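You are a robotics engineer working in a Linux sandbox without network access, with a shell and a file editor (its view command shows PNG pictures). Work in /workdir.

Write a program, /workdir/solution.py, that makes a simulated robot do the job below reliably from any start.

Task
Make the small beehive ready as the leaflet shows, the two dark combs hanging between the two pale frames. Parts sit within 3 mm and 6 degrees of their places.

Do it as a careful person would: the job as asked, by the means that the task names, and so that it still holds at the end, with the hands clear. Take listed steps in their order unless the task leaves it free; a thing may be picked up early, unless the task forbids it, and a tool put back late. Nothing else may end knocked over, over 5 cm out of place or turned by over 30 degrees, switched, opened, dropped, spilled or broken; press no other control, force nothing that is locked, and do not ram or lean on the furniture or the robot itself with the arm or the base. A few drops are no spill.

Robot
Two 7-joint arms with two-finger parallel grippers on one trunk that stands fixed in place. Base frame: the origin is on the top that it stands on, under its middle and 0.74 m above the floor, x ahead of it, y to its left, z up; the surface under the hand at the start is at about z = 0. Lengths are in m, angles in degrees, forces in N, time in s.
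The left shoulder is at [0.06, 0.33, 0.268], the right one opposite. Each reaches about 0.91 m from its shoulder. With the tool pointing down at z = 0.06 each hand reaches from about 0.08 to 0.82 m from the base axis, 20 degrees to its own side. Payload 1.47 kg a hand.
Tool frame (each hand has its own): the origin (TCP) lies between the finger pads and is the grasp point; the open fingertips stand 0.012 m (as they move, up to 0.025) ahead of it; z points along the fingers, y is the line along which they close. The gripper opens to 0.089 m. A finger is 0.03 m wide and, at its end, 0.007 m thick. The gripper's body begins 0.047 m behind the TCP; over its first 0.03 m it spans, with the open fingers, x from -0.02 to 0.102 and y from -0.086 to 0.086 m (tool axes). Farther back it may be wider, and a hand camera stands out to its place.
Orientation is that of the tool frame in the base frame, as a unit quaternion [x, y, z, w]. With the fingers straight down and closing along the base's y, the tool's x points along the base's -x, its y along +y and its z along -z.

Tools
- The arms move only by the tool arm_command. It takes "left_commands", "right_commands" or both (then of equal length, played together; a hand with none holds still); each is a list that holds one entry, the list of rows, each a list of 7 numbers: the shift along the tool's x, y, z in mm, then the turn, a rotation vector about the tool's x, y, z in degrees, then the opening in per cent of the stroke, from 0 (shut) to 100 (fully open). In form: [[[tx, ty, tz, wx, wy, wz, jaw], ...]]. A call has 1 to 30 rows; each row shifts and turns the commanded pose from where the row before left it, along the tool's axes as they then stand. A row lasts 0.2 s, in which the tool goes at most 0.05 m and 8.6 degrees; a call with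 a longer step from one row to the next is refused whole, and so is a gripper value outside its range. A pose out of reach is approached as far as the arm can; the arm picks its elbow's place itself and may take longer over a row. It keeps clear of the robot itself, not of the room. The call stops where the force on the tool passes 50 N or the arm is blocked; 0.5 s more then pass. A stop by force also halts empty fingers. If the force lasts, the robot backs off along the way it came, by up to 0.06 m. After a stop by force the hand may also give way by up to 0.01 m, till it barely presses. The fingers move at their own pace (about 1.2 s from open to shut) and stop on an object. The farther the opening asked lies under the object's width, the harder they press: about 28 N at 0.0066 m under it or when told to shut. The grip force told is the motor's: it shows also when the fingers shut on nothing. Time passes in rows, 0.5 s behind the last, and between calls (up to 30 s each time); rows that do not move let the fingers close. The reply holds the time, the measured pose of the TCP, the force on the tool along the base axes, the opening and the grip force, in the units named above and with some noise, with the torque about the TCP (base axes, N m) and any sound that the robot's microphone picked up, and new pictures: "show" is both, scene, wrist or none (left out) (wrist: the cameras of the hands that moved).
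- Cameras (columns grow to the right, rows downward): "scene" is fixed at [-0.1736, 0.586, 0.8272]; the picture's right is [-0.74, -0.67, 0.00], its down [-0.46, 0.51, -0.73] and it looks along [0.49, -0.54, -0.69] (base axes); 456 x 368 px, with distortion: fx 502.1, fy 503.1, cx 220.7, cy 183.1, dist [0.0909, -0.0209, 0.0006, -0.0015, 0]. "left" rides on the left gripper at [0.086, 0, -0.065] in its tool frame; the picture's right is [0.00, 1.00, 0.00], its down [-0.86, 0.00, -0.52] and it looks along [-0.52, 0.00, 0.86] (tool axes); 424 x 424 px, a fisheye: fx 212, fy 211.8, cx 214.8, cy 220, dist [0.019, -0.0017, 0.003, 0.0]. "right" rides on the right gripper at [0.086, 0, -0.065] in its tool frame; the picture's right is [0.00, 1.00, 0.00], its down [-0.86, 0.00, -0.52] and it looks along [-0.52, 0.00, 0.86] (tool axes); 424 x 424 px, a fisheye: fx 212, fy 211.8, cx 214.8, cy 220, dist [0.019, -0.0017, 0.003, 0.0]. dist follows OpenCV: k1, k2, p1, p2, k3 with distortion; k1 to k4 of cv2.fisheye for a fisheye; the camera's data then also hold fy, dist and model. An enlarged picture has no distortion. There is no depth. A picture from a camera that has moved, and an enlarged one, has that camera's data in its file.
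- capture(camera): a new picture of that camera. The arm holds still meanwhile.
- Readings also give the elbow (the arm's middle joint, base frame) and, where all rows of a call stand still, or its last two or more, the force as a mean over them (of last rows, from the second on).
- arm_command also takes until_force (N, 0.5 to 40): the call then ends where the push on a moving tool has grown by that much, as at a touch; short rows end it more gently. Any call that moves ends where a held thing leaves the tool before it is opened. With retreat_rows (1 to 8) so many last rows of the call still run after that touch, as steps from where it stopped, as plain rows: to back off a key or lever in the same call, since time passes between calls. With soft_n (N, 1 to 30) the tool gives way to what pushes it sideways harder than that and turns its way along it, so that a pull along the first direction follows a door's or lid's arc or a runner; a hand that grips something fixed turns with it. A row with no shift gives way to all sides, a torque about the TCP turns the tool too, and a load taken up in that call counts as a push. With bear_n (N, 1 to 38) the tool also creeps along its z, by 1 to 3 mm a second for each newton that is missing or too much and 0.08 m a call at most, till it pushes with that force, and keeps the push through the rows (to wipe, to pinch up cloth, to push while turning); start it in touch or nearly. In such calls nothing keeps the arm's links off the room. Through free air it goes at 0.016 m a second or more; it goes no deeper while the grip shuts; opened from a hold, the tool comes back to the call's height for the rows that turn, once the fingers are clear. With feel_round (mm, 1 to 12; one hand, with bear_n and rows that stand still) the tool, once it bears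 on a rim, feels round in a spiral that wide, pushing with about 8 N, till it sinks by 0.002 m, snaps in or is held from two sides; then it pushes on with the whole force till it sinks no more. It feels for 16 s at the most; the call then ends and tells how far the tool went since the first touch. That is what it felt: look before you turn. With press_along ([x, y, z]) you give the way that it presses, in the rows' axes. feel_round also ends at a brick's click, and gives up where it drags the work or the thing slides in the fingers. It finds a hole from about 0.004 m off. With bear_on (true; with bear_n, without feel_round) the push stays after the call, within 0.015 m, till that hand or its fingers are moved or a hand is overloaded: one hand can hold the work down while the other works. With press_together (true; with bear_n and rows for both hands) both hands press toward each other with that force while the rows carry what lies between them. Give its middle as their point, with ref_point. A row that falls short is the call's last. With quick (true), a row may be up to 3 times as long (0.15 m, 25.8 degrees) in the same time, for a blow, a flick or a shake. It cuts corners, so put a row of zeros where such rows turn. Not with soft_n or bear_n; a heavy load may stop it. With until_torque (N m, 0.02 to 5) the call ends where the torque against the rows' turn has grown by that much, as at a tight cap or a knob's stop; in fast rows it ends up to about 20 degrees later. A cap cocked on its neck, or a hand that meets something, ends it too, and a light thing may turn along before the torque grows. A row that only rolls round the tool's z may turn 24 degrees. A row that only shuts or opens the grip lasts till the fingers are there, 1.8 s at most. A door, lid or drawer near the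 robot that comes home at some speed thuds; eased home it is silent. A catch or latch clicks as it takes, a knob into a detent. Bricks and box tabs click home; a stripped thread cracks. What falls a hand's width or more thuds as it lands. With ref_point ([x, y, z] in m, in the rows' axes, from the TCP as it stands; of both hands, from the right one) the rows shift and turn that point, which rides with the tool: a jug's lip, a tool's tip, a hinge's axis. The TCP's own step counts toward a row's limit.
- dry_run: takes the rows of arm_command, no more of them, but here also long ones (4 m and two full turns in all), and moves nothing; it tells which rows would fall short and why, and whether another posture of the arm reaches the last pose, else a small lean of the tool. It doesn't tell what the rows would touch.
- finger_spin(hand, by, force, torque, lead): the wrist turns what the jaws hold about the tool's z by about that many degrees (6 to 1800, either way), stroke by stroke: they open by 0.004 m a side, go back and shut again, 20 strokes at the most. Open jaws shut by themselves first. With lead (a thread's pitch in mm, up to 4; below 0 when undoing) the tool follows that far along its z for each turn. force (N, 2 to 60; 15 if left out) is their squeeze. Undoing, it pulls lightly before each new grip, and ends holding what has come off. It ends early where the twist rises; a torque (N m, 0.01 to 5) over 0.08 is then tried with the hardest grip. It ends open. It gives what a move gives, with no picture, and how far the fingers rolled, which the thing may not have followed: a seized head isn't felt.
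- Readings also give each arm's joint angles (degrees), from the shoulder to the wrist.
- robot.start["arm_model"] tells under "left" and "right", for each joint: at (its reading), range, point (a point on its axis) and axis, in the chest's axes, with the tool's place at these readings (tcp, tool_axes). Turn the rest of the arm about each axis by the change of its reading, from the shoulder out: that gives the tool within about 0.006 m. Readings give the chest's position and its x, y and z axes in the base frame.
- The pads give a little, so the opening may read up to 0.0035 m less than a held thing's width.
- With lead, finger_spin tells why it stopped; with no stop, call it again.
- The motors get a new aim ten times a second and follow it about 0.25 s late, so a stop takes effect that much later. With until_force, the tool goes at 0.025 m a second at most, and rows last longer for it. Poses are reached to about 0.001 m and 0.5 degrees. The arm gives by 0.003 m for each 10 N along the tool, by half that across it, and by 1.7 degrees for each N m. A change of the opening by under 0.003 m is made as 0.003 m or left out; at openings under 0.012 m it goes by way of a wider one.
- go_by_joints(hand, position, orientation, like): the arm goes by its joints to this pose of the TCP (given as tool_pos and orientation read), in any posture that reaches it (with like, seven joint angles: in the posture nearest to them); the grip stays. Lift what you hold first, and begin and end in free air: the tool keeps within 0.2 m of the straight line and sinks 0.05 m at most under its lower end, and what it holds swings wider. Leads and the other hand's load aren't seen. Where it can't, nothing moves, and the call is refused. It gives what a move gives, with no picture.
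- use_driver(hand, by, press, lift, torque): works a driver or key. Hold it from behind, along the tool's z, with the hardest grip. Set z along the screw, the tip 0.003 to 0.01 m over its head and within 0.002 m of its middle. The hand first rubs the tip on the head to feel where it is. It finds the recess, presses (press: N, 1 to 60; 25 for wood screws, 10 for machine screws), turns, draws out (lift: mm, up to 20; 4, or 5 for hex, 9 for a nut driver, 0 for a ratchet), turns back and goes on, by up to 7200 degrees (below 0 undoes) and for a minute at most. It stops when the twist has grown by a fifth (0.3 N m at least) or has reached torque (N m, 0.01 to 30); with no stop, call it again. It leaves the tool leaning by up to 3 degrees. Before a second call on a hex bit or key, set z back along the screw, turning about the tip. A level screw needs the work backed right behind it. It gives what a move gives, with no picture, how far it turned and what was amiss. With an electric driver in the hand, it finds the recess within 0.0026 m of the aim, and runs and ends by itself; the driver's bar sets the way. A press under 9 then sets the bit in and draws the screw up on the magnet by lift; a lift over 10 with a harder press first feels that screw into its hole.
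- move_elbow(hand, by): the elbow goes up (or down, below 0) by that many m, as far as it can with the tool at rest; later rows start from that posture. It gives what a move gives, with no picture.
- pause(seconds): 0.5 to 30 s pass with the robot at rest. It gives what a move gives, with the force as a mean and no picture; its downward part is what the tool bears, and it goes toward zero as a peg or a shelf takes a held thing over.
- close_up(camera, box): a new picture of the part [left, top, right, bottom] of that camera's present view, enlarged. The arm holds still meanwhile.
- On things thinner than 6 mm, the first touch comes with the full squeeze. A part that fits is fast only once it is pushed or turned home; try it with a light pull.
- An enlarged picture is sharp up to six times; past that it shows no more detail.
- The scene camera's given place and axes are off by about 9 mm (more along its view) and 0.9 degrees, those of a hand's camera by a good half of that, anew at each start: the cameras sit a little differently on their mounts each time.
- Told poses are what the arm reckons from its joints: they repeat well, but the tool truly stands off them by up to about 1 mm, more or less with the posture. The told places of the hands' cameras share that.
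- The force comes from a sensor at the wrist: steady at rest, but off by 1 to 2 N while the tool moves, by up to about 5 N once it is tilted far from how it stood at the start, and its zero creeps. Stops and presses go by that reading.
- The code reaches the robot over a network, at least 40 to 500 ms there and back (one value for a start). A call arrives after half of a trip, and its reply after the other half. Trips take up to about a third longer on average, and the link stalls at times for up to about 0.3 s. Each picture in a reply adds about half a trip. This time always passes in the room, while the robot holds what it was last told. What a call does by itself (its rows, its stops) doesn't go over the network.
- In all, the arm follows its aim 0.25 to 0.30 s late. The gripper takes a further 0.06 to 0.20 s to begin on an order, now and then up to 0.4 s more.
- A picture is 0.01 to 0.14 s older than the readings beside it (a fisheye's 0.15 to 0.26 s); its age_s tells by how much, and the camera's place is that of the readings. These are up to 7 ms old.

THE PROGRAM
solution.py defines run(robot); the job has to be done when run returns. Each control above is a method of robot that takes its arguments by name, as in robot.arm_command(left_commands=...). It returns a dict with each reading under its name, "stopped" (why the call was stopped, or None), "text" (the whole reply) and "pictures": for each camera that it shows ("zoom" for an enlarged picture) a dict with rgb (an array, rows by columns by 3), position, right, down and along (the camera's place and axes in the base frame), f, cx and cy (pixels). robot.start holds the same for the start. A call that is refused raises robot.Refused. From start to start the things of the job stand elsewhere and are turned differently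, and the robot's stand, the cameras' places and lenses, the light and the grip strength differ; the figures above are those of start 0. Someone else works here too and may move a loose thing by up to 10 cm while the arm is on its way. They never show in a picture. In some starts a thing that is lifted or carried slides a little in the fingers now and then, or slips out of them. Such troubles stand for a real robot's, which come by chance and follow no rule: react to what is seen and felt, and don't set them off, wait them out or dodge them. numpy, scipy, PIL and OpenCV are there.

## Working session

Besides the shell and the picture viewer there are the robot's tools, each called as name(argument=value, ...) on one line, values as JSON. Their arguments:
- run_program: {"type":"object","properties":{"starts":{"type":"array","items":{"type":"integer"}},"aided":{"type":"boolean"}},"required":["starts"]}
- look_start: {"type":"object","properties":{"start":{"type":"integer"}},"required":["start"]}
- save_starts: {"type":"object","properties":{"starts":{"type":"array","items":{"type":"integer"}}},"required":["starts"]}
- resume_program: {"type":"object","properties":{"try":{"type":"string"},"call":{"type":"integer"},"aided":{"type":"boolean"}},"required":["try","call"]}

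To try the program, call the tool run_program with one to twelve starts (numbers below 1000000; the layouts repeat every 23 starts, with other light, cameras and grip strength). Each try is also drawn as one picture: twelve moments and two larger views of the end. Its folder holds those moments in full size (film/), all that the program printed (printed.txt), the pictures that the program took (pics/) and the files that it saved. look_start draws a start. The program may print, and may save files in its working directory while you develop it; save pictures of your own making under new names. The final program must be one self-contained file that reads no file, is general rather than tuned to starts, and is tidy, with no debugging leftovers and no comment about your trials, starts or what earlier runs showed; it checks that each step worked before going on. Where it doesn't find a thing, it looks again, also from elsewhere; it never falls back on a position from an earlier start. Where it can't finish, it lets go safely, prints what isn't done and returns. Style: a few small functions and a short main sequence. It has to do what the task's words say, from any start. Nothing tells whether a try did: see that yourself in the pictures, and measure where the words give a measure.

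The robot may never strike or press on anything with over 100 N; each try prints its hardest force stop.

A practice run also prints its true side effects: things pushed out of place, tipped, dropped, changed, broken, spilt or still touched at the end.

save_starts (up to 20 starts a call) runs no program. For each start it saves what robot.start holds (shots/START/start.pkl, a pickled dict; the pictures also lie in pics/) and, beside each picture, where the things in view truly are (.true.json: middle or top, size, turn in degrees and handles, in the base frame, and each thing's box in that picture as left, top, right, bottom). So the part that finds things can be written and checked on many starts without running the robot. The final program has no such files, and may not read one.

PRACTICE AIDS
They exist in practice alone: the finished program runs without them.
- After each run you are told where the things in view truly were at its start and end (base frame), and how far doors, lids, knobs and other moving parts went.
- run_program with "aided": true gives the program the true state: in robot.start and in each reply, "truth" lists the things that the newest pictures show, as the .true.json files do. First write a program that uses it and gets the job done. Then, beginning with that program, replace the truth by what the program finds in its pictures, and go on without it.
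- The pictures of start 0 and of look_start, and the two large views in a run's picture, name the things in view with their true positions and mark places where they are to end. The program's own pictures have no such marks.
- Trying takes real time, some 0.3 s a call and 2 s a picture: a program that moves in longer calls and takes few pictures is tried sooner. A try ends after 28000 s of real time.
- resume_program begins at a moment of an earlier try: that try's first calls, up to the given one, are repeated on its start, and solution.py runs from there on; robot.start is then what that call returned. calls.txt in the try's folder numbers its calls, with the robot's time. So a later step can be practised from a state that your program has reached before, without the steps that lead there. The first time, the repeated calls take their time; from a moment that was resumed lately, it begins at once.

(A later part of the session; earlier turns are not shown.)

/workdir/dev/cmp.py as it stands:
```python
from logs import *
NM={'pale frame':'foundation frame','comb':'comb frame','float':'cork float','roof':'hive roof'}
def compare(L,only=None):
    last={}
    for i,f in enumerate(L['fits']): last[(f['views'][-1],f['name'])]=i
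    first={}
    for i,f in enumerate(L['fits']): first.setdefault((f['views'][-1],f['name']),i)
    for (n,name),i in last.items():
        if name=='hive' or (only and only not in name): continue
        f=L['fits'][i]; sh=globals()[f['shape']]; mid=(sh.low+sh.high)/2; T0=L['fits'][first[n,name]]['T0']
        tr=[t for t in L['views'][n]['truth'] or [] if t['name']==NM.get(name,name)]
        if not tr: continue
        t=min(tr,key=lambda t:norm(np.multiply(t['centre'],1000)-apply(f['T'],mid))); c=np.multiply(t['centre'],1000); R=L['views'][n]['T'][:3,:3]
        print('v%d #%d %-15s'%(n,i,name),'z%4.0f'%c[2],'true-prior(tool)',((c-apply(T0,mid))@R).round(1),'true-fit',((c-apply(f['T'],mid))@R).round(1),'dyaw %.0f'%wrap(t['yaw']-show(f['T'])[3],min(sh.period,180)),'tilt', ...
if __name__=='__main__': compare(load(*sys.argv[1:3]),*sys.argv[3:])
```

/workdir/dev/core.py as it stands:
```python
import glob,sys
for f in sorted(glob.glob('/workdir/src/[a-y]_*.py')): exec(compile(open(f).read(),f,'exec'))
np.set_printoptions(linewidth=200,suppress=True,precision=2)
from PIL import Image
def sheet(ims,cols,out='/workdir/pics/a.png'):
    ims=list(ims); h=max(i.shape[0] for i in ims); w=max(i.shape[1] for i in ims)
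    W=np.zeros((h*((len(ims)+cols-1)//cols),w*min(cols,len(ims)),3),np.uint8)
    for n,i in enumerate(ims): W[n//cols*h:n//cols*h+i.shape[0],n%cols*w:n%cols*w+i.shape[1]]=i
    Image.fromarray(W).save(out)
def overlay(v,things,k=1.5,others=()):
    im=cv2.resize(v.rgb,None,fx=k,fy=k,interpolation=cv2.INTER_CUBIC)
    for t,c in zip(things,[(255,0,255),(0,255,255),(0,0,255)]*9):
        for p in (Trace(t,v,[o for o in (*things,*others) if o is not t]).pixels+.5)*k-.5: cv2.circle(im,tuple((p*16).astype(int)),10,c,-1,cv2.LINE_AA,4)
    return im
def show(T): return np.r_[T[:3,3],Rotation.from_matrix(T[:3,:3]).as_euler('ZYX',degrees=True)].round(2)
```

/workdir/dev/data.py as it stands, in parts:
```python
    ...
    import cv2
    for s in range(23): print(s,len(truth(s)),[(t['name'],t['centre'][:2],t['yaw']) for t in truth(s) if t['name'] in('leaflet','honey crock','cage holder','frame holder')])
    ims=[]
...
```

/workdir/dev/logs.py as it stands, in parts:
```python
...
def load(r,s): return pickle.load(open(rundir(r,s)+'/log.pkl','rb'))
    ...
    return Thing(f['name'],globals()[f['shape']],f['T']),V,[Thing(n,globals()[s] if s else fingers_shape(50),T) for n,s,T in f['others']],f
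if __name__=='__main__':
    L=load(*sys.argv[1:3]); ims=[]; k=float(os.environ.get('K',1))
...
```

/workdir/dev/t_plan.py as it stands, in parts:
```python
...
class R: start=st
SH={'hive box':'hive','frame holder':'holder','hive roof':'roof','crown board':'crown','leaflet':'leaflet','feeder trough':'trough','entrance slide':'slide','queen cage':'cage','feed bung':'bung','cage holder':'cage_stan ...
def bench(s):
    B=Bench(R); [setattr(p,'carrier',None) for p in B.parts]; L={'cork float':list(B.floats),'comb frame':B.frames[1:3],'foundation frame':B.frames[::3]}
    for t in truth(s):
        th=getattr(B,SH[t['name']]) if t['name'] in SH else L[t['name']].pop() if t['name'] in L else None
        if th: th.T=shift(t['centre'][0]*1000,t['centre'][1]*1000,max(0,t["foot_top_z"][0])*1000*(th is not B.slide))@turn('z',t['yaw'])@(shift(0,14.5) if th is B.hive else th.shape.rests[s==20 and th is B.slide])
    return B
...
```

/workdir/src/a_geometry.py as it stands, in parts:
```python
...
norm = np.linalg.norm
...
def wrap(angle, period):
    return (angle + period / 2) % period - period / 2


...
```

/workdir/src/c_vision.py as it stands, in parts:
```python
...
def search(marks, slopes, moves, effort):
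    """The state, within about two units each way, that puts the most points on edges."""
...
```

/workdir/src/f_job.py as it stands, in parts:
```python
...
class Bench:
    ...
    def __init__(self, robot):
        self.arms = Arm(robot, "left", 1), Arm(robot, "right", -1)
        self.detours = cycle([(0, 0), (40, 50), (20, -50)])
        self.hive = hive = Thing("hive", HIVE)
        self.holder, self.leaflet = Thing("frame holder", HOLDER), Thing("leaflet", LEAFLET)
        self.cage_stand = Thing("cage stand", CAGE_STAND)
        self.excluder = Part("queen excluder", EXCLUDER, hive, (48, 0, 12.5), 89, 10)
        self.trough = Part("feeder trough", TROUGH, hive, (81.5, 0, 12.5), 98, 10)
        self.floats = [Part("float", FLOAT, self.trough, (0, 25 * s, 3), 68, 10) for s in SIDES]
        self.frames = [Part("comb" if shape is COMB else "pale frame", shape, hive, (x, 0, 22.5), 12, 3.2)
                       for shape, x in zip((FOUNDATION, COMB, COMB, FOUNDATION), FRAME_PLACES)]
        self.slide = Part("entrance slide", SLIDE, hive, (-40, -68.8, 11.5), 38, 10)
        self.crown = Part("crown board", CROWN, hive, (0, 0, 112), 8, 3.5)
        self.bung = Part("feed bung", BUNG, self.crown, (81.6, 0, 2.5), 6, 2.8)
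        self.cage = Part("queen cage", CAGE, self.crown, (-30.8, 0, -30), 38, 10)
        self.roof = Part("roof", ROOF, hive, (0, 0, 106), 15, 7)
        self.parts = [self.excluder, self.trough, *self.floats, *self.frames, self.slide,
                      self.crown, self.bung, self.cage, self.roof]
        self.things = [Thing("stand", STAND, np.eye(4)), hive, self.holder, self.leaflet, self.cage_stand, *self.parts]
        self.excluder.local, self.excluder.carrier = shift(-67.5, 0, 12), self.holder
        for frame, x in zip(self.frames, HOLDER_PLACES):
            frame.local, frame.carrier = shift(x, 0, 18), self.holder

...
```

```bash
cd /workdir/dev; cat > ev.py <<'E'
from logs import *
import re
def events(r,s):
    L=load(r,s); ev=[]; part=''
    for l in L['lines']:
        if '=====' in l: part=' '.join(re.findall('[a-z]+',l.split('=====')[1]))
        if re.search('TROUBLE|SLIP',l) and 'refused' not in l or re.search('STOP (?!row \d+ \(\w+ hand\): touch)',l): ev.append((float(l.split()[0]),part.split()[-1:] ,re.sub(' +',' ',l.strip().split(' ',1)[1])[-110:]))
    last={}
    for v in L['views']:
        for t in v['truth'] or []:
            n=t['name']
            if n in('cork float','comb frame','foundation frame'): continue
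            c=np.multiply(t['centre'],1000)
            if n in last and (norm(c-last[n][0])>2.5 or abs(wrap(t['yaw']-last[n][1],360))>2.5) and c[2]<last[n][0][2]+3 and abs(c[2]-last[n][0][2])<10 and (n in('hive box','frame holder','leaflet','cage holder','honey crock') or c[2]<55 and c[2]!=42):
                ev.append((v['clock'],[],'MOVED %s %s %.0f since %.0f'%(n,(c-last[n][0]).round(),wrap(t['yaw']-last[n][1],360),last[n][2])))
            last[n]=c,t['yaw'],v['clock']
    print('---',s,'end %.0f'%float(L['lines'][-1].split()[0]))
    prev=None
    for t,p,e in sorted(ev,key=lambda e:e[0]):
        if e!=prev: print('%5.0f'%t,*p,e)
        prev=e
if __name__=='__main__':
    r=int(sys.argv[1])
    for s in sys.argv[2:] or sorted(int(d.split('start')[1]) for d in glob.glob('/workdir/runs/%03d_*'%r)): events(r,s)
E
python3 ev.py 25 2>&1 | grep -v Warn
```

```text
  if re.search('TROUBLE|SLIP',l) and 'refused' not in l or re.search('STOP (?!row \d+ \(\w+ hand\): touch)',l): ev.append((float(l.split()[0]),part.split()[-1:] ,re.sub(' +',' ',l.strip().split(' ',1)[1])[-110:]))
--- 1 end 1185
  587 frame TROUBLE it slid in the fingers
  626 frame TROUBLE it does not sit right
  701 frame TROUBLE the fingers met something
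  722 MOVED cherry jar [  0. -90.   0.] -40 since 722
  726 MOVED cherry jar [ 0. 90.  0.] 40 since 722
 1168 roof SLIP roof by [-1.6 -1.5 0.2] tilt 0 dyaw -0 z 136
--- 2 end 990
  310 float SLIP float by [-13.9 -6. 196.2] tilt 0 dyaw 9 z 45
  310 float  [-0.3 -0.6 -0.9] [ 32 -28 0 133 -1 75 -26] STOP stopped (left hand): the held thing left the tool heard: thud
  310 float TROUBLE it slipped out of the fingers
  556 comb SLIP comb by [-0.5 -0.2 7.1] tilt 1 dyaw 0 z 80
  627 frame TROUBLE it does not sit right
  697 frame TROUBLE the fingers met something
  770 frame SLIP pale frame by [-11.5 -1.2 100.9] tilt 4 dyaw 2 z 70
  770 frame -268.2 238.4 75.1 -7.8 179.8] gap 0.0 F [-0.1 -0.2 -0.3] STOP row 8 (right hand): the held thing left the tool
  770 frame TROUBLE it slipped out of the fingers
  845 frame TROUBLE the grip missed
  982 frame TROUBLE it is not where it was
--- 6 end 1504
 1198 board TROUBLE it would not go in
--- 9 end 1041
  612 slide SLIP entrance slide by [ 2.1 -0.1 1.9] tilt 75 dyaw 0 z 158
  708 board SLIP crown board by [-1.2 0.4 2.4] tilt 5 dyaw 1 z 165
  805 MOVED hive box [-5. -5.  0.] 0 since 777
  807 bung TROUBLE it does not sit right
 1009 roof SLIP roof by [0.2 0. 2.9] tilt 0 dyaw -0 z 182
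--- 11 end 1175
  216 trough SLIP feeder trough by [ -1.4 -2.8 142.3] tilt 0 dyaw -2 z 49
  216 trough 1. -86.9 0.4 179.9] gap 0.0 F [-0.3 0.2 0. ] STOP row 11 (left hand): the held thing left the tool heard: thud
  216 trough TROUBLE it slipped out of the fingers
  224 MOVED feeder trough [2. 2. 0.] -2 since 204
  925 MOVED hive box [-4.  4.  0.] 1 since 895
  928 bung TROUBLE it does not sit right
 1044 bung  179.8] gap 35.2 F [-1.7 3.1 -0.1] STOP row 2 (right hand): it sank and bears again, or is held from two sides
--- 12 end 1306
  629 slide TROUBLE it does not sit right
  747 MOVED hive box [1. 4. 0.] -2 since 740
  791 MOVED hive box [1. 3. 0.] 0 since 785
  810 MOVED hive box [2. 3. 0.] -1 since 803
  815 slide TROUBLE it would not go in
  969 bung TROUBLE it is not where it was
  969 MOVED feed bung [ 72. -67.   0.] 6 since 966
 1137 cage TROUBLE it does not sit right
--- 13 end 938
  706 MOVED hive box [-4.  3.  0.] 0 since 678
  708 bung TROUBLE it does not sit right
--- 14 end 1240
  661 board SLIP crown board by [-1. 1. 5.5] tilt 0 dyaw 0 z 124
  663 board TROUBLE it slid in the fingers
  718 bung TROUBLE the fingers met something
  730 MOVED feed bung [16.  2.  0.] 0 since 711
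  758 MOVED cage holder [16.  2.  0.] 0 since 711
  798 bung TROUBLE the fingers met something
  809 MOVED feed bung [13. -6.  0.] 0 since 791
  839 MOVED cage holder [13. -5.  0.] 0 since 791
  944 cage SLIP queen cage by [-23. -26.2 164.9] tilt 84 dyaw 2 z 16
  944 cage 99.1 218.6 -88.5 1.1 -179.8] gap 0.0 F [-0.3 -0.3 -0.7] STOP row 11 (right hand): the held thing left the tool
  944 cage TROUBLE it slipped out of the fingers
  997 cage TROUBLE it is not to be seen
 1058 cage TROUBLE it is not where it was
 1110 cage TROUBLE it is not to be seen
 1173 cage TROUBLE it is not where it was
--- 16 end 1001
  520 comb SLIP comb by [-1.5 0.8 3. ] tilt 3 dyaw 0 z 85
  713 board TROUBLE it is not where it was
  713 MOVED crown board [-55.  33.   0.] 2 since 709
  800 board SLIP crown board by [2.5 0.4 5.1] tilt 4 dyaw -0 z 162
  855 bung SLIP feed bung by [-1.1 -0.5 3.9] tilt 1 dyaw -2 z 159
--- 18 end 1056
  476 frame TROUBLE it does not sit right
 1020 slide TROUBLE the fingers met something
 1027 slide TROUBLE the right arm has no free way
--- 19 end 950
--- 20 end 1255
  640 frame TROUBLE it does not sit right
  801 slide  STOP row 1 (left hand): the force on the tool passed its limit at 65 N (the readings are from after the stop)
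  842 MOVED entrance slide [ 262. -181.   -3.] 76 since 794
  850 MOVED frame holder [ 3. -4.  0.] 1 since 794
 1126 bung  179.9] gap 35.5 F [ 0.1 -0.4 1.2] STOP row 2 (right hand): it sank and bears again, or is held from two sides
```

```bash
cd /workdir/dev; sed -i "s/re.search('STOP (?/re.search(r'STOP (?/; s/if n in('cork float','comb frame','foundation frame')/if n in('cork float','comb frame','foundation frame','cherry jar')/" ev.py; W=150 ./lg 25 9 770 810 'fit#[0-9]+ ' ; echo; W=150 ./lg 25 13 690 710 'fit#[0-9]+ '
```

```text
 771.2 r ar 1 [248. -125.7 185.8 -59.7 -0.2 -179.9] gap 35.9 F [-0.2 -0.1 0.3] 
 772.4 fit#368* crown board [93] share 0.80 d [0.3 -0.7 0.5 0. -0. -0.3] at [248.5 -207.5 113. 89.7 -0.2 -0.1] 
 772.4 fit#370* crown board [93] share 0.82 d [0.4 -0.8 0.6 0. -0. -0.2] at [248.6 -207.6 113.1 89.8 -0.2 -0.1] 
 772.4 fit#372* feed bung [92, 93] share 0.70 d [0.5 -1.3 -0.1 0.3 -0.6 0.] at [248.8 -124.4 154.2 -59.9 0.6 -0.2] 
 772.4 fit#374* feed bung [92, 93] share 0.71 d [0.6 -1.3 -0.2 0.3 -0.8 0.] at [248.7 -124.3 154.1 -59.9 0.8 -0.3] 
 774.2 r ar 1 [247.7 -127.1 185.9 -60.4 -0.9 -179.2] gap 35.9 F [-0.2 0.1 0.2] 
 775.9 r ar 5 5 [246.7 -127.1 161.4 -60.4 -0.9 -179.3] gap 35.9 F [-0.2 0. 0.5] 
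 777.1 fit#376* crown board [94] share 0.79 d [0.1 -0.2 -0.3 -0. -0. 0.1] at [248.5 -207.7 112.8 89.9 -0.2 -0.1] 
 777.1 fit#378* crown board [94] share 0.78 d [0.2 -0.2 -0.2 0. -0. 0.2] at [248.6 -207.8 112.9 89.9 -0.2 -0.1] 
 777.1 fit#380* feed bung [94] share 0.64 d [0. -0.1 -0. 0.2 0.3 0.1] at [247.8 -125.8 130. -60.3 -0.1 0.3] 
 777.1 fit#382* feed bung [94] share 0.65 d [0. -0.1 -0. 0.1 0.5 0.1] at [247.9 -125.9 130. -60.3 -0.4 0.4] 
 778.8 r ar 1 [247.8 -128.2 157.5 -60.4 -0.5 -179.6] gap 35.9 F [-0.1 0. 0.4] 
 780.5 r ar 5 3 [248.3 -127.6 151.4 -60.4 -0.5 -179.6] gap 35.9 F [-0.1 0.3 0.6] 
 781.3 r ar 15 3 [248.3 -127.6 150.9 -60.4 -0.5 -179.6] gap 35.9 F [-0.2 0. 0.5] STOP row 1 (right hand): touch
 799.1 r ar 2 [241.6 -129.9 144.9 -58.8 -0.4 -179.6] gap 35.9 F [0.3 -6.8 7.9] 
 800.6 r ar 1 [241.3 -130.2 144.8 -58.7 -0.2 -179.5] gap 44.3 F [-0.1 -0.1 0.3] 
 802.1 r ar 4 [241.1 -128.4 167.4 -58.7 -0.3 -179.4] gap 44.3 F [-0.1 0.1 0.3] 
 803.7 r ar 4 [240.4 -128.7 226.7 -58.8 -0.3 -179.4] gap 44.3 F [-0.1 0.1 0.2] 
 804.8 fit#384* hive [95] share 0.46 d [1.5 0.2 -0.1 0. 0. 0.5] at [250.2 -206.2 0.2 90.3 0. 0.] 
 804.8 fit#386* hive [95] share 0.88 d [-4.3 -5.6 -0.1 0. 0. 0.5] at [244.5 -212. 0.2 90.3 0. 0.] 
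 806.8 fit#388* feed bung [96] share 0.07 d [0.4 -0.1 -0.1 0. 0.1 -0.] at [237.8 -134.3 115.3 -58.2 0.2 -0.1] 
 806.8 fit#390* feed bung [96] share 0.76 d [5.1 5.4 -0.6 0.4 0.2 0.5] at [242.5 -128.7 114.8 -57.7 0.6 -0.] 
 806.8 TROUBLE it does not sit right
 808.5 r ar 1 [240.5 -128.5 226.5 -58.7 -0.2 -179.5] gap 50.5 F [-0.2 0. 0.2] 

 700.4 l ar 2 [309.7 168.5 148.4 -123.8 24.5 -179.1] gap 35.6 F [2.3 0.1 4.8] 
 701.9 l ar 1 [309.6 168.6 148.3 -123.8 24.5 -179.2] gap 44.4 F [-0.6 0. -0.2] 
 703.7 l ar 5 [302.5 161.1 168. -124.1 24.5 -179.4] gap 44.4 F [-0.4 0. -0.3] 
 705.1 l ar 4 [287.3 140.8 222.4 -124.1 24.4 -179.5] gap 44.4 F [-0.4 0.1 -0.3] 
 706.2 fit#392* hive [96] share 0.77 d [-2.5 2.8 0.2 0. 0. 0.5] at [237.8 132.9 -0.3 25.5 0. 0.] 
 706.2 fit#394* hive [96] share 0.83 d [-3. 2.7 0.2 0. 0. 0.7] at [237.3 132.9 -0.3 25.7 0. 0.] 
 708.0 fit#396* feed bung [97] share 0.10 d [0.6 0.3 0.8 0. -0.1 0.] at [309. 174.7 115.5 176.5 0.6 0.] 
 708.0 fit#398* feed bung [97] share 0.62 d [3.2 -4.5 -0.7 0.6 0.5 -0.4] at [311.5 170. 114.1 176.1 0. -0.5] 
 708.0 TROUBLE it does not sit right
 709.5 l ar 1 [287.6 140.8 222.3 -124. 24.5 -179.6] gap 50.4 F [-0.5 -0.1 -0.2] 
```

```bash
cd /workdir/dev; W=150 ./lg 25 18 440 478 'fit#[0-9]+ ' ; python3 cmp.py 25 18 pale | head -8; echo; W=150 ./lg 25 20 615 642 'fit#[0-9]+ '; python3 cmp.py 25 20 pale | head -12 | tail -7
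```

```text
 440.7 l ar 6 [257. -36.2 142.4 177.1 -0.2 -179.9] gap 18.1 F [0. 0.7 0.] 
 443.7 l ar 10 [257.1 -35.8 254.2 177.1 -0.3 179.8] gap 18.1 F [0.3 0.7 -0.1] 
 446.6 l go 0 [371. -212.1 267. -99.2 -0.1 -179.8] gap 18.1 F [-0.2 0.5 -0.3] [60 31 1 68 0 81 -39] 
 448.0 fit#154* hive [48] share 0.63 d [0. -1. -0.5 0. 0. -0.1] at [338.3 -219.2 -0.1 -9.3 0. 0.] 
 448.0 fit#156* hive [48] share 0.63 d [0.1 -1. -0.4 0. 0. -0.1] at [338.3 -219.2 -0.1 -9.3 0. 0.] 
 450.4 l ar 1 [361. -222.4 255.6 -99.3 -0.1 -179.8] gap 18.1 F [0.1 0.2 0.5] 
 451.8 fit#158* hive [49] share 0.70 d [0.3 -0.4 0.2 0. 0. 0.1] at [338.5 -219.6 0. -9.3 0. 0.] 
 451.8 fit#160* hive [49] share 0.70 d [0.3 -0.4 0.2 0. 0. 0.] at [338.5 -219.6 0. -9.3 0. 0.] 
 451.8 fit#162* pale frame [48, 49] share 0.55 d [-0.9 0.2 0.2 0. -0.7 -0.] at [360.6 -221.3 155.2 -9.3 -0. 0.8] 
 451.8 fit#164* pale frame [48, 49] share 0.54 d [-1.1 0.2 0.6 0.1 -0.9 0.] at [360.6 -221.3 155.6 -9.3 -0. 1.] 
 454.6 l ar 1 [361.5 -222.3 255.1 -99.3 -1.1 -179.9] gap 18.1 F [-0.2 0.5 -0.3] 
 460.2 l ar 23 5 [361.6 -222.7 142.1 -99.3 -1.1 -179.9] gap 18.1 F [-0.1 0.5 -0.3] 
 461.6 fit#166* hive [50] share 0.61 d [-0.1 -0.1 0.8 0. 0. 0.] at [338.4 -219.7 0.9 -9.3 0. 0.] 
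 461.6 fit#168* hive [50] share 0.61 d [-0.1 -0.1 0.8 0. 0. 0.] at [338.4 -219.7 0.9 -9.2 0. 0.] 
 461.6 fit#170* pale frame [50] share 0.68 d [-0.1 0. 0.1 0.1 0.4 -0.] at [361. -224.4 42.9 -9.4 0. -0.5] 
 461.6 fit#172* pale frame [50] share 0.70 d [-0.3 0. 0.4 0.1 0.6 -0.] at [360.9 -224.9 43.2 -9.4 0. -0.7] 
 464.1 l ar 1 [361.3 -221.8 138.7 -98.8 -0.4 -179.7] gap 18.1 F [0. 0.3 0.] 
 465.2 l ar 1 [361.6 -221.7 138.2 -99.3 -0.7 179.8] gap 18.1 F [-0.2 0.5 -0.4] 
 467.6 l ar 7 3 [361.7 -222.2 128.5 -99.3 -0.7 179.7] gap 18.1 F [0. 0.5 0.] 
 468.9 l ar 1 [361.7 -222.2 128.4 -99.3 -0.7 179.8] gap 21.6 F [0.1 0.8 0.] 
 470.7 l ar 4 [361.8 -221.9 152.8 -99.3 -0.7 179.8] gap 21.6 F [-0.1 0.6 0.1] 
 472.3 l ar 3 [362.1 -220.5 212.2 -99.3 -0.7 179.7] gap 21.6 F [0. 0.5 0.1] 
 473.7 fit#174* hive [51] share 0.62 d [-0.3 0.4 -0.6 0. 0. 0.1] at [338.1 -219.4 0.3 -9.2 0. 0.] 
 473.7 fit#176* hive [51] share 0.63 d [-0.3 0.4 -0.6 0. 0. 0.1] at [338.1 -219.3 0.3 -9.2 0. 0.] 
 476.3 fit#178* pale frame [52] share 0.66 d [0.3 -0. 0.8 0.6 0.1 0.2] at [360.6 -222.7 23.6 -9.1 0.5 0.4] 
 476.3 fit#180* pale frame [52] share 0.87 d [1.2 0.7 7.1 2.5 -1.1 0.2] at [362.3 -220.5 29.9 -9.1 -0.3 2.5] 
 476.3 TROUBLE it does not sit right
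v46 #148 pale frame      z  62 true-prior(tool) [ 0.  -0.9  0. ] true-fit [0.2 0.  0.4] dyaw -0 tilt 0 share 0.65
v47 #153 pale frame      z  62 true-prior(tool) [ 0.2 -0.   0.4] true-fit [ 0.1 -0.   0.8] dyaw -0 tilt 0 share 0.62
v49 #165 pale frame      z 198 true-prior(tool) [ 0.4 -0.2  1. ] true-fit [-0.1 -0.5  1.6] dyaw 0 tilt 0 share 0.55
v50 #173 pale frame      z  86 true-prior(tool) [-0.8 -0.7  0.8] true-fit [-1.6 -0.7  1.2] dyaw 0 tilt 1 share 0.70
v52 #181 pale frame      z  66 true-prior(tool) [-1.2 -1.3  0.8] true-fit [-0.5 -0.2  7.9] dyaw 0 tilt 0 share 0.87
v63 #214 pale frame      z  66 true-prior(tool) [-0.1  0.9  7.6] true-fit [-0.3  0.7  6.7] dyaw 0 tilt 0 share 0.87
v64 #219 pale frame      z  66 true-prior(tool) [-0.2  0.7  6.7] true-fit [-0.2  0.7  5.9] dyaw 0 tilt 0 share 0.83
v66 #231 pale frame      z 193 true-prior(tool) [0.2 0.1 5.8] true-fit [ 0.5  0.3 -0.2] dyaw 0 tilt 2 share 0.70

 616.7 l ar 1 [306.6 -162.5 254.4 -81.2 -0.3 -179.8] gap 17.9 F [-0.4 0.1 0.4] 
 618.2 fit#268* hive [71] share 0.65 d [-0.4 -0.4 0.4 0. 0. 0.1] at [222.1 -175.8 0.1 -171.3 0. 0.] 
 618.2 fit#270* hive [71] share 0.66 d [-0.4 -0.4 0.4 0. 0. 0.1] at [222.1 -175.8 0.2 -171.3 0. 0.] 
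 618.2 fit#272* pale frame [70, 71] share 0.66 d [0.2 0.2 -0.7 -0.1 -0.4 -0.1] at [306.8 -161.5 154.6 8.6 -0.3 0.4] 
 618.2 fit#274* pale frame [70, 71] share 0.70 d [0.6 0.2 -1.2 -0.1 -0.8 -0.1] at [306.7 -160.7 154.1 8.6 -0.3 0.8] 
 620.5 l ar 1 [306. -163. 254.3 -81.2 -0.6 179.8] gap 17.9 F [-0.7 0. 0.2] 
 626.0 l ar 23 5 [305.3 -163.1 144.2 -81.2 -1.3 179.7] gap 17.9 F [-0.7 -0.1 0.2] 
 627.3 fit#276* hive [72] share 0.61 d [0.2 -0.4 0.5 0. 0. -0.] at [222.3 -176.2 0.7 -171.3 0. 0.] 
 627.3 fit#278* hive [72] share 0.60 d [0.2 -0.3 0.4 0. 0. -0.] at [222.3 -176.1 0.6 -171.3 0. 0.] 
 627.3 fit#280* pale frame [72] share 0.62 d [-0.1 -0.3 0.3 -0.2 0.2 0.1] at [305.3 -163.7 44. 8.7 -0. -0.5] 
 627.3 fit#282* pale frame [72] share 0.72 d [-0.8 -0.4 2.1 -0.1 1.7 0.2] at [305.7 -166.5 45.8 8.8 0.1 -2.] 
 629.4 l ar 1 [306.2 -163.8 139. -81.3 -0.4 179.7] gap 17.9 F [-0.3 0.2 0.6] 
 631.6 l ar 7 3 [306.1 -163.4 127.9 -81.2 -0.3 179.8] gap 17.9 F [-0.7 -0.1 0.3] 
 632.9 l ar 1 [304.5 -163.5 128.2 -81.2 -0.3 179.7] gap 21.1 F [-3.5 0.4 1.] 
 634.6 l ar 4 [306.5 -163. 152.3 -81.2 -0.4 179.9] gap 22.1 F [-0.6 -0.1 0.6] 
 636.2 l ar 4 [306.5 -162.9 212.5 -81.2 -0.4 179.9] gap 22.1 F [-0.6 0. 0.8] 
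 637.6 fit#284* hive [73] share 0.67 d [0.1 0.6 -0.6 0. 0. 0.] at [222.4 -175.6 0.1 -171.2 0. 0.] 
 637.6 fit#286* hive [73] share 0.67 d [0.1 0.6 -0.6 0. 0. 0.] at [222.4 -175.6 0.1 -171.2 0. 0.] 
 640.1 fit#288* pale frame [74] share 0.64 d [0. 0.5 0.9 0.4 0.2 -0.] at [306.3 -161.6 23.5 8.7 0. 0.6] 
 640.1 fit#290* pale frame [74] share 0.85 d [1. -3.1 7.6 -2.1 -0.1 0.1] at [307.5 -167.2 30.2 8.9 0.2 -2.] 
 640.1 TROUBLE it does not sit right
v68 #258 pale frame      z  62 true-prior(tool) [ 0.8 -0.9  0. ] true-fit [-0.1  0.1  1. ] dyaw -0 tilt 0 share 0.63
v69 #263 pale frame      z  62 true-prior(tool) [-0.1  0.1  1. ] true-fit [-0.3  0.1  1.3] dyaw -0 tilt 0 share 0.63
v71 #275 pale frame      z 198 true-prior(tool) [-1.5  0.6  1.3] true-fit [-0.4  0.4  0.1] dyaw 0 tilt 0 share 0.71
v72 #283 pale frame      z  87 true-prior(tool) [-0.1 -0.2  0.6] true-fit [-2.1  0.3  2.7] dyaw 0 tilt 1 share 0.73
v74 #291 pale frame      z  66 true-prior(tool) [-0.6  0.2  0.6] true-fit [-4.   0.8  8.4] dyaw 0 tilt 0 share 0.85
v85 #320 pale frame      z  66 true-prior(tool) [-3.6  1.6  8.6] true-fit [-4.5  1.4  8.2] dyaw 0 tilt 0 share 0.89
v86 #325 pale frame      z  66 true-prior(tool) [-4.5  1.5  8.2] true-fit [-4.4  1.3  7.5] dyaw 0 tilt 0 share 0.74
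```

```bash
cd /workdir/dev; K=1.4 C=3 python3 logs.py 25 18 v52 179 181
```

```text
(no output)
```

View /workdir/pics/a.png

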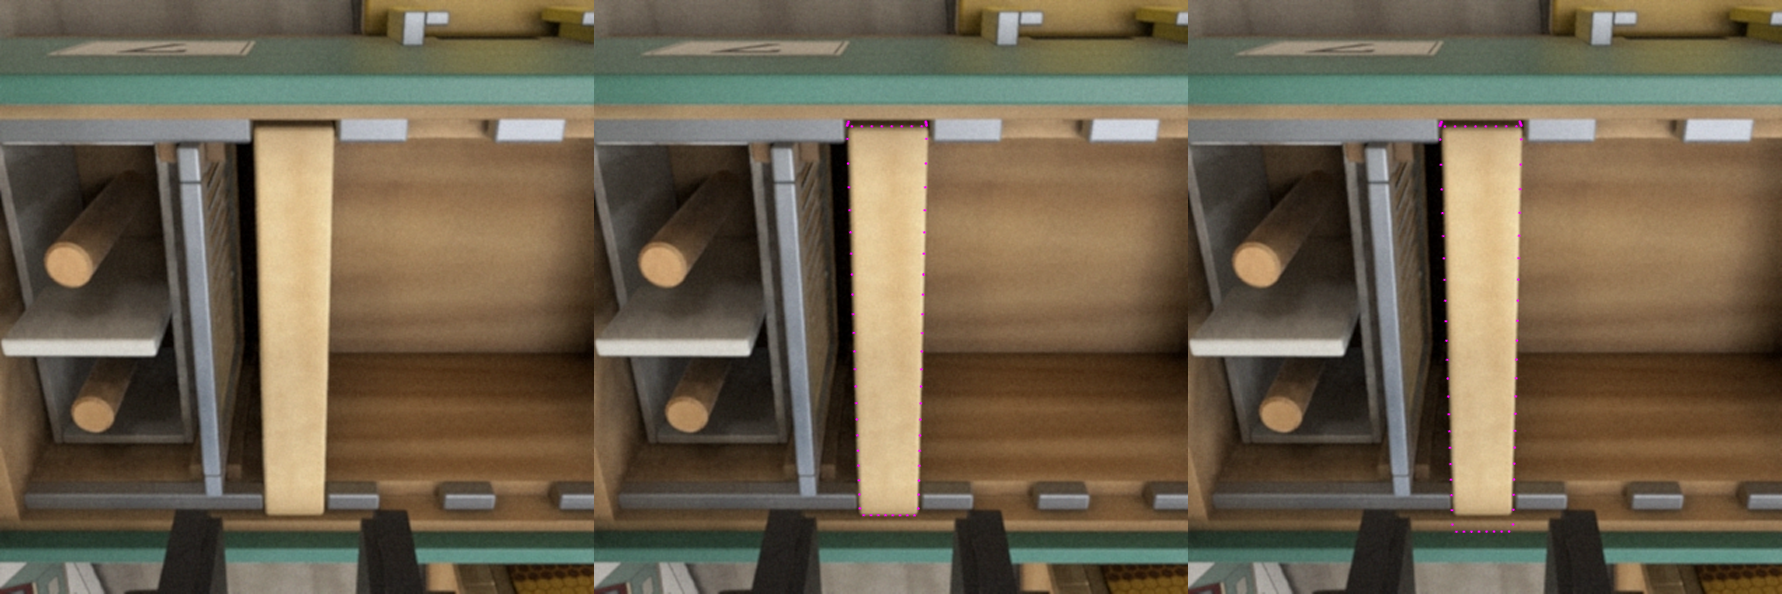

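```bash
cd /workdir/dev; W=150 ./lg 25 2 595 628 'fit#[0-9]+ |hive' ; python3 cmp.py 25 2 pale | head -12 | tail -7; echo; W=150 ./lg 25 1 575 627 'fit#[0-9]+ |hive'; python3 cmp.py 25 1 pale | head -17 | tail -10
```

```text
 597.4 r ar 10 [214.3 7.2 256.6 177.1 0.3 179.9] gap 18.0 F [-0.3 -0.2 0.2] 
 602.7 r go 0 [409.5 -256.7 267.2 -104.5 0.1 179.9] gap 18.0 F [-0.2 -0.1 0.] [11 -23 1 133 0 70 116] 
 605.3 r ar 1 [399.9 -266.4 255.4 -104.5 0.1 179.9] gap 18.0 F [0.1 -0.1 -0.1] 
 606.4 fit#322* pale frame [83, 84] share 0.65 d [0.5 0.5 0. 0.2 -0.6 0.1] at [399.3 -264.8 154.9 -14.5 0.3 0.5] 
 606.4 fit#324* pale frame [83, 84] share 0.67 d [0.6 0.5 -0.2 0.2 -0.7 0.1] at [399.4 -264.6 154.7 -14.5 0.3 0.6] 
 608.3 r ar 1 [398.9 -267.1 255.4 -105. -0.2 -179.6] gap 18.0 F [0.1 -0.3 -0.1] 
 609.1 r ar 1 [398.8 -267.1 255. -105. -0.6 180.] gap 18.0 F [-0.1 -0.1 0.3] 
 614.3 r ar 23 5 [399.1 -269.3 144.7 -105. -0.6 180.] gap 18.0 F [0.4 -0.1 0.] 
 615.3 fit#330* pale frame [85] share 0.73 d [-0.6 -0. 0.1 -0. 0.4 0.1] at [398.1 -269.8 44.5 -14.8 0.2 -0.4] 
 615.3 fit#332* pale frame [85] share 0.75 d [-1. -0. 0.8 -0. 0.8 0.1] at [397.8 -270.8 45.1 -14.8 0.2 -0.8] 
 616.9 r ar 1 [399.5 -265.9 139.4 -104.8 -0.1 -179.7] gap 18.0 F [0.1 -0.3 0.1] 
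 617.8 r ar 1 [400. -267.1 139. -104.8 -0.1 -179.7] gap 18.0 F [0.1 -0.2 -0.1] 
 619.8 r ar 7 3 [399.8 -267.3 129.2 -104.8 -0.1 -179.7] gap 18.0 F [0. 0.1 0.2] 
 620.9 r ar 1 [399.8 -267.3 129.1 -104.8 -0.1 -179.7] gap 21.6 F [0.2 0.1 0.5] 
 622.5 r ar 5 [399.3 -267.1 153.6 -104.8 -0.1 -179.7] gap 21.6 F [-0.5 -0.2 0.4] 
 623.9 r ar 4 [399.4 -266.9 214. -104.8 -0.1 -179.5] gap 21.6 F [-0.2 0. 0.2] 
 626.7 fit#338* pale frame [87] share 0.65 d [0. 0.3 0.8 0.2 -0.1 -0.1] at [399.2 -267.3 23.8 -14.9 -0.2 -0.] 
 626.7 fit#340* pale frame [87] share 0.86 d [-0.7 -3.2 5.4 -2.3 0.7 0.2] at [397.9 -272.7 28.4 -14.6 -0.1 -2.6] 
 626.7 TROUBLE it does not sit right
 628.0 r ar 1 [399.3 -266.8 213.6 -104.8 -0.1 -179.7] gap 27.5 F [0.1 -0.3 0.3] 
v81 #308 pale frame      z  62 true-prior(tool) [-0.1 -0.6  0. ] true-fit [-1.5 -0.1  0.6] dyaw -0 tilt 0 share 0.64
v82 #313 pale frame      z  62 true-prior(tool) [-1.5 -0.1  0.6] true-fit [-1.5 -0.1  0.6] dyaw -0 tilt 0 share 0.58
v84 #325 pale frame      z 198 true-prior(tool) [-1.4  0.2  0.9] true-fit [-0.3 -0.5  0.7] dyaw 0 tilt 0 share 0.67
v85 #333 pale frame      z  88 true-prior(tool) [ 0.2 -0.6  0.3] true-fit [-1.5 -0.6  1.1] dyaw -0 tilt 1 share 0.75
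v87 #341 pale frame      z  66 true-prior(tool) [-1.8 -0.5  1. ] true-fit [-5.2 -0.3  6.5] dyaw -0 tilt 0 share 0.86
v98 #370 pale frame      z  66 true-prior(tool) [ 5.1 -1.   5.9] true-fit [1.4 0.5 5.9] dyaw -0 tilt 0 share 0.62
v99 #375 pale frame      z  66 true-prior(tool) [1.4 0.5 5.9] true-fit [0.6 0.7 5.5] dyaw -0 tilt 0 share 0.66

 579.7 l ar 23 5 [310.4 120.5 143.4 90.8 -0.5 179.8] gap 18.0 F [-0.1 0. -0.4] 
 581.0 fit#288* pale frame [73] share 0.58 d [-0.3 0.3 -0. -0. 0.5 0.1] at [310.3 121.9 44. 1. 0. 0.5] 
 581.0 fit#290* pale frame [73] share 0.69 d [-0.5 0.3 1.6 0.1 2. 0.1] at [310.4 124.3 45.6 1. -0.1 2.1] 
 582.9 l ar 1 [310. 119.1 138.7 90.3 0.2 179.6] gap 18.0 F [-0.1 0.1 -0.3] 
 584.9 l ar 6 3 [309.8 119.1 133.1 90.3 0.2 179.6] gap 18.0 F [0. 0.2 -0.2] STOP row 6 (left hand): touch
 586.1 l ar 2 [309.8 119.2 138.6 90.3 0.2 179.6] gap 18.0 F [0.2 0. -0.5] 
 587.3 fit#296* pale frame [74] share 0.59 d [-0.2 0.3 0.1 0. -0.1 -0.1] at [310.3 119.8 39.1 0.4 -0.2 -0.1] 
 587.3 fit#298* pale frame [74] share 0.72 d [-1.4 0.3 2. -0. 1.3 -0.] at [310.3 123.2 41.1 0.5 -0.2 1.3] 
 587.3 TROUBLE it slid in the fingers
 590.3 l ar 6 [309.9 119. 163.3 90.3 0.2 179.6] gap 18.0 F [0.1 0. -0.2] 
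 592.6 l ar 8 [309.3 119.5 253.9 90.3 0.2 179.6] gap 18.0 F [0. -0.2 -0.6] 
 593.7 l go 0 [320.5 128.3 264.5 90.2 1.5 179.8] gap 18.0 F [0.5 0.1 -0.3] [36 -30 1 139 2 70 126] 
 596.8 l ar 1 [309.7 118.3 252.9 90.2 1.5 179.8] gap 18.0 F [0.1 0.2 -0.2] 
 598.0 fit#308* pale frame [75, 76] share 0.52 d [1.4 -0.3 -0.8 -0.1 -0.4 0.1] at [309.6 118.3 154.7 0.6 0.1 -0.5] 
 598.0 fit#310* pale frame [75, 76] share 0.64 d [1.6 -0.3 -0.6 -0. -2.2 -0.1] at [309.7 115.5 154.9 0.3 -0. -2.3] 
 600.4 l ar 1 [310. 118.6 252.8 90.3 -0.8 179.8] gap 18.0 F [0.3 0. -0.3] 
 605.8 l ar 23 5 [310.2 118.2 141.8 90.3 -0.8 179.8] gap 18.0 F [0.1 0. -0.3] 
 607.0 fit#316* pale frame [77] share 0.67 d [-0.5 0.1 -1.1 0.1 0.9 0.1] at [310.4 120.8 42.8 0.5 -0.1 1.] 
 607.0 fit#318* pale frame [77] share 0.68 d [-0.5 0. -1.2 -0. 0.9 0.1] at [310.1 120.8 42.7 0.5 0.1 1.] 
 609.1 l ar 1 [309.6 118.9 138.7 90.4 0.3 -180.] gap 18.0 F [0.2 0. -0.6] 
 611.0 l ar 7 3 [309.7 119. 133.3 90.3 0.2 -179.9] gap 18.0 F [0. 0.8 0.] STOP row 6 (left hand): touch
 612.2 l ar 2 [310.5 118.4 138.5 90.3 0.3 -180.] gap 18.0 F [0.3 0. -0.2] 
 613.4 fit#324* pale frame [78] share 0.67 d [0.1 -0.1 0. 0. 0.1 0.1] at [309.7 119.6 39.7 0.5 0.1 0.] 
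 613.4 fit#326* pale frame [78] share 0.67 d [0.1 -0.1 0. 0. 0.1 0.1] at [309.7 119.6 39.7 0.5 0.1 0.1] 
 615.4 l ar 1 [310.7 119.5 137.7 90.3 0.3 -180.] gap 18.0 F [0.3 -0.2 -0.1] 
 617.4 l ar 6 3 [310.9 119.4 129.6 90.3 0.4 179.8] gap 18.0 F [0.2 0. -0.2] 
 618.8 l ar 1 [311. 119.3 129.6 90.3 0.4 179.8] gap 21.6 F [0.2 0. 0.1] 
 620.5 l ar 5 [310.7 119.6 153.5 90.3 0.5 179.7] gap 21.6 F [0.3 -0.1 -0.1] 
 622.1 l ar 4 [310.6 119.9 213.7 90.3 0.5 179.7] gap 21.6 F [0.4 0. -0.3] 
 625.6 fit#332* pale frame [80] share 0.65 d [0.1 0.1 0.4 -0.3 0.1 -0.5] at [311. 119.8 23.1 0. -0.1 -0.3] 
 625.6 fit#334* pale frame [80] share 0.83 d [-0. 2.6 3.5 1.9 -0.1 -0.4] at [311.1 123.9 26.3 0.1 -0.3 1.8] 
 625.6 TROUBLE it does not sit right
v72 #283 pale frame      z 197 true-prior(tool) [-0.5 -0.2  1.7] true-fit [-0.5  0.4  1.4] dyaw -0 tilt 0 share 0.63
v73 #291 pale frame      z  87 true-prior(tool) [-0.8 -0.   1. ] true-fit [-2.8 -0.4  2.6] dyaw 0 tilt 1 share 0.69
v74 #299 pale frame      z  82 true-prior(tool) [-1.8  0.1  1.1] true-fit [-4.1 -0.2  3.2] dyaw -0 tilt 0 share 0.73
v76 #311 pale frame      z 196 true-prior(tool) [-4.2 -0.1  3.6] true-fit [-1.2  0.3  2.9] dyaw -0 tilt 1 share 0.63
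v77 #319 pale frame      z  85 true-prior(tool) [-0.9 -0.2  2.9] true-fit [-2.  -0.2  1.7] dyaw -0 tilt 1 share 0.69
v78 #327 pale frame      z  82 true-prior(tool) [-1.6 -0.9  1.7] true-fit [-1.6 -0.8  1.8] dyaw -1 tilt 0 share 0.67
v80 #335 pale frame      z  66 true-prior(tool) [ 0.1 -0.9  0.7] true-fit [-2.5 -0.8  4.5] dyaw -0 tilt 0 share 0.83
v91 #364 pale frame      z  66 true-prior(tool) [2.1 0.4 4. ] true-fit [-1.3  1.1  4.5] dyaw -0 tilt 0 share 0.74
v92 #369 pale frame      z  66 true-prior(tool) [-1.3  1.1  4.5] true-fit [-1.4  1.1  4.2] dyaw -0 tilt 0 share 0.66
v103 #398 pale frame      z  66 true-prior(tool) [-0.4 -1.4  3.7] true-fit [-3.1 -0.1  3.4] dyaw -0 tilt 0 share 0.91
```

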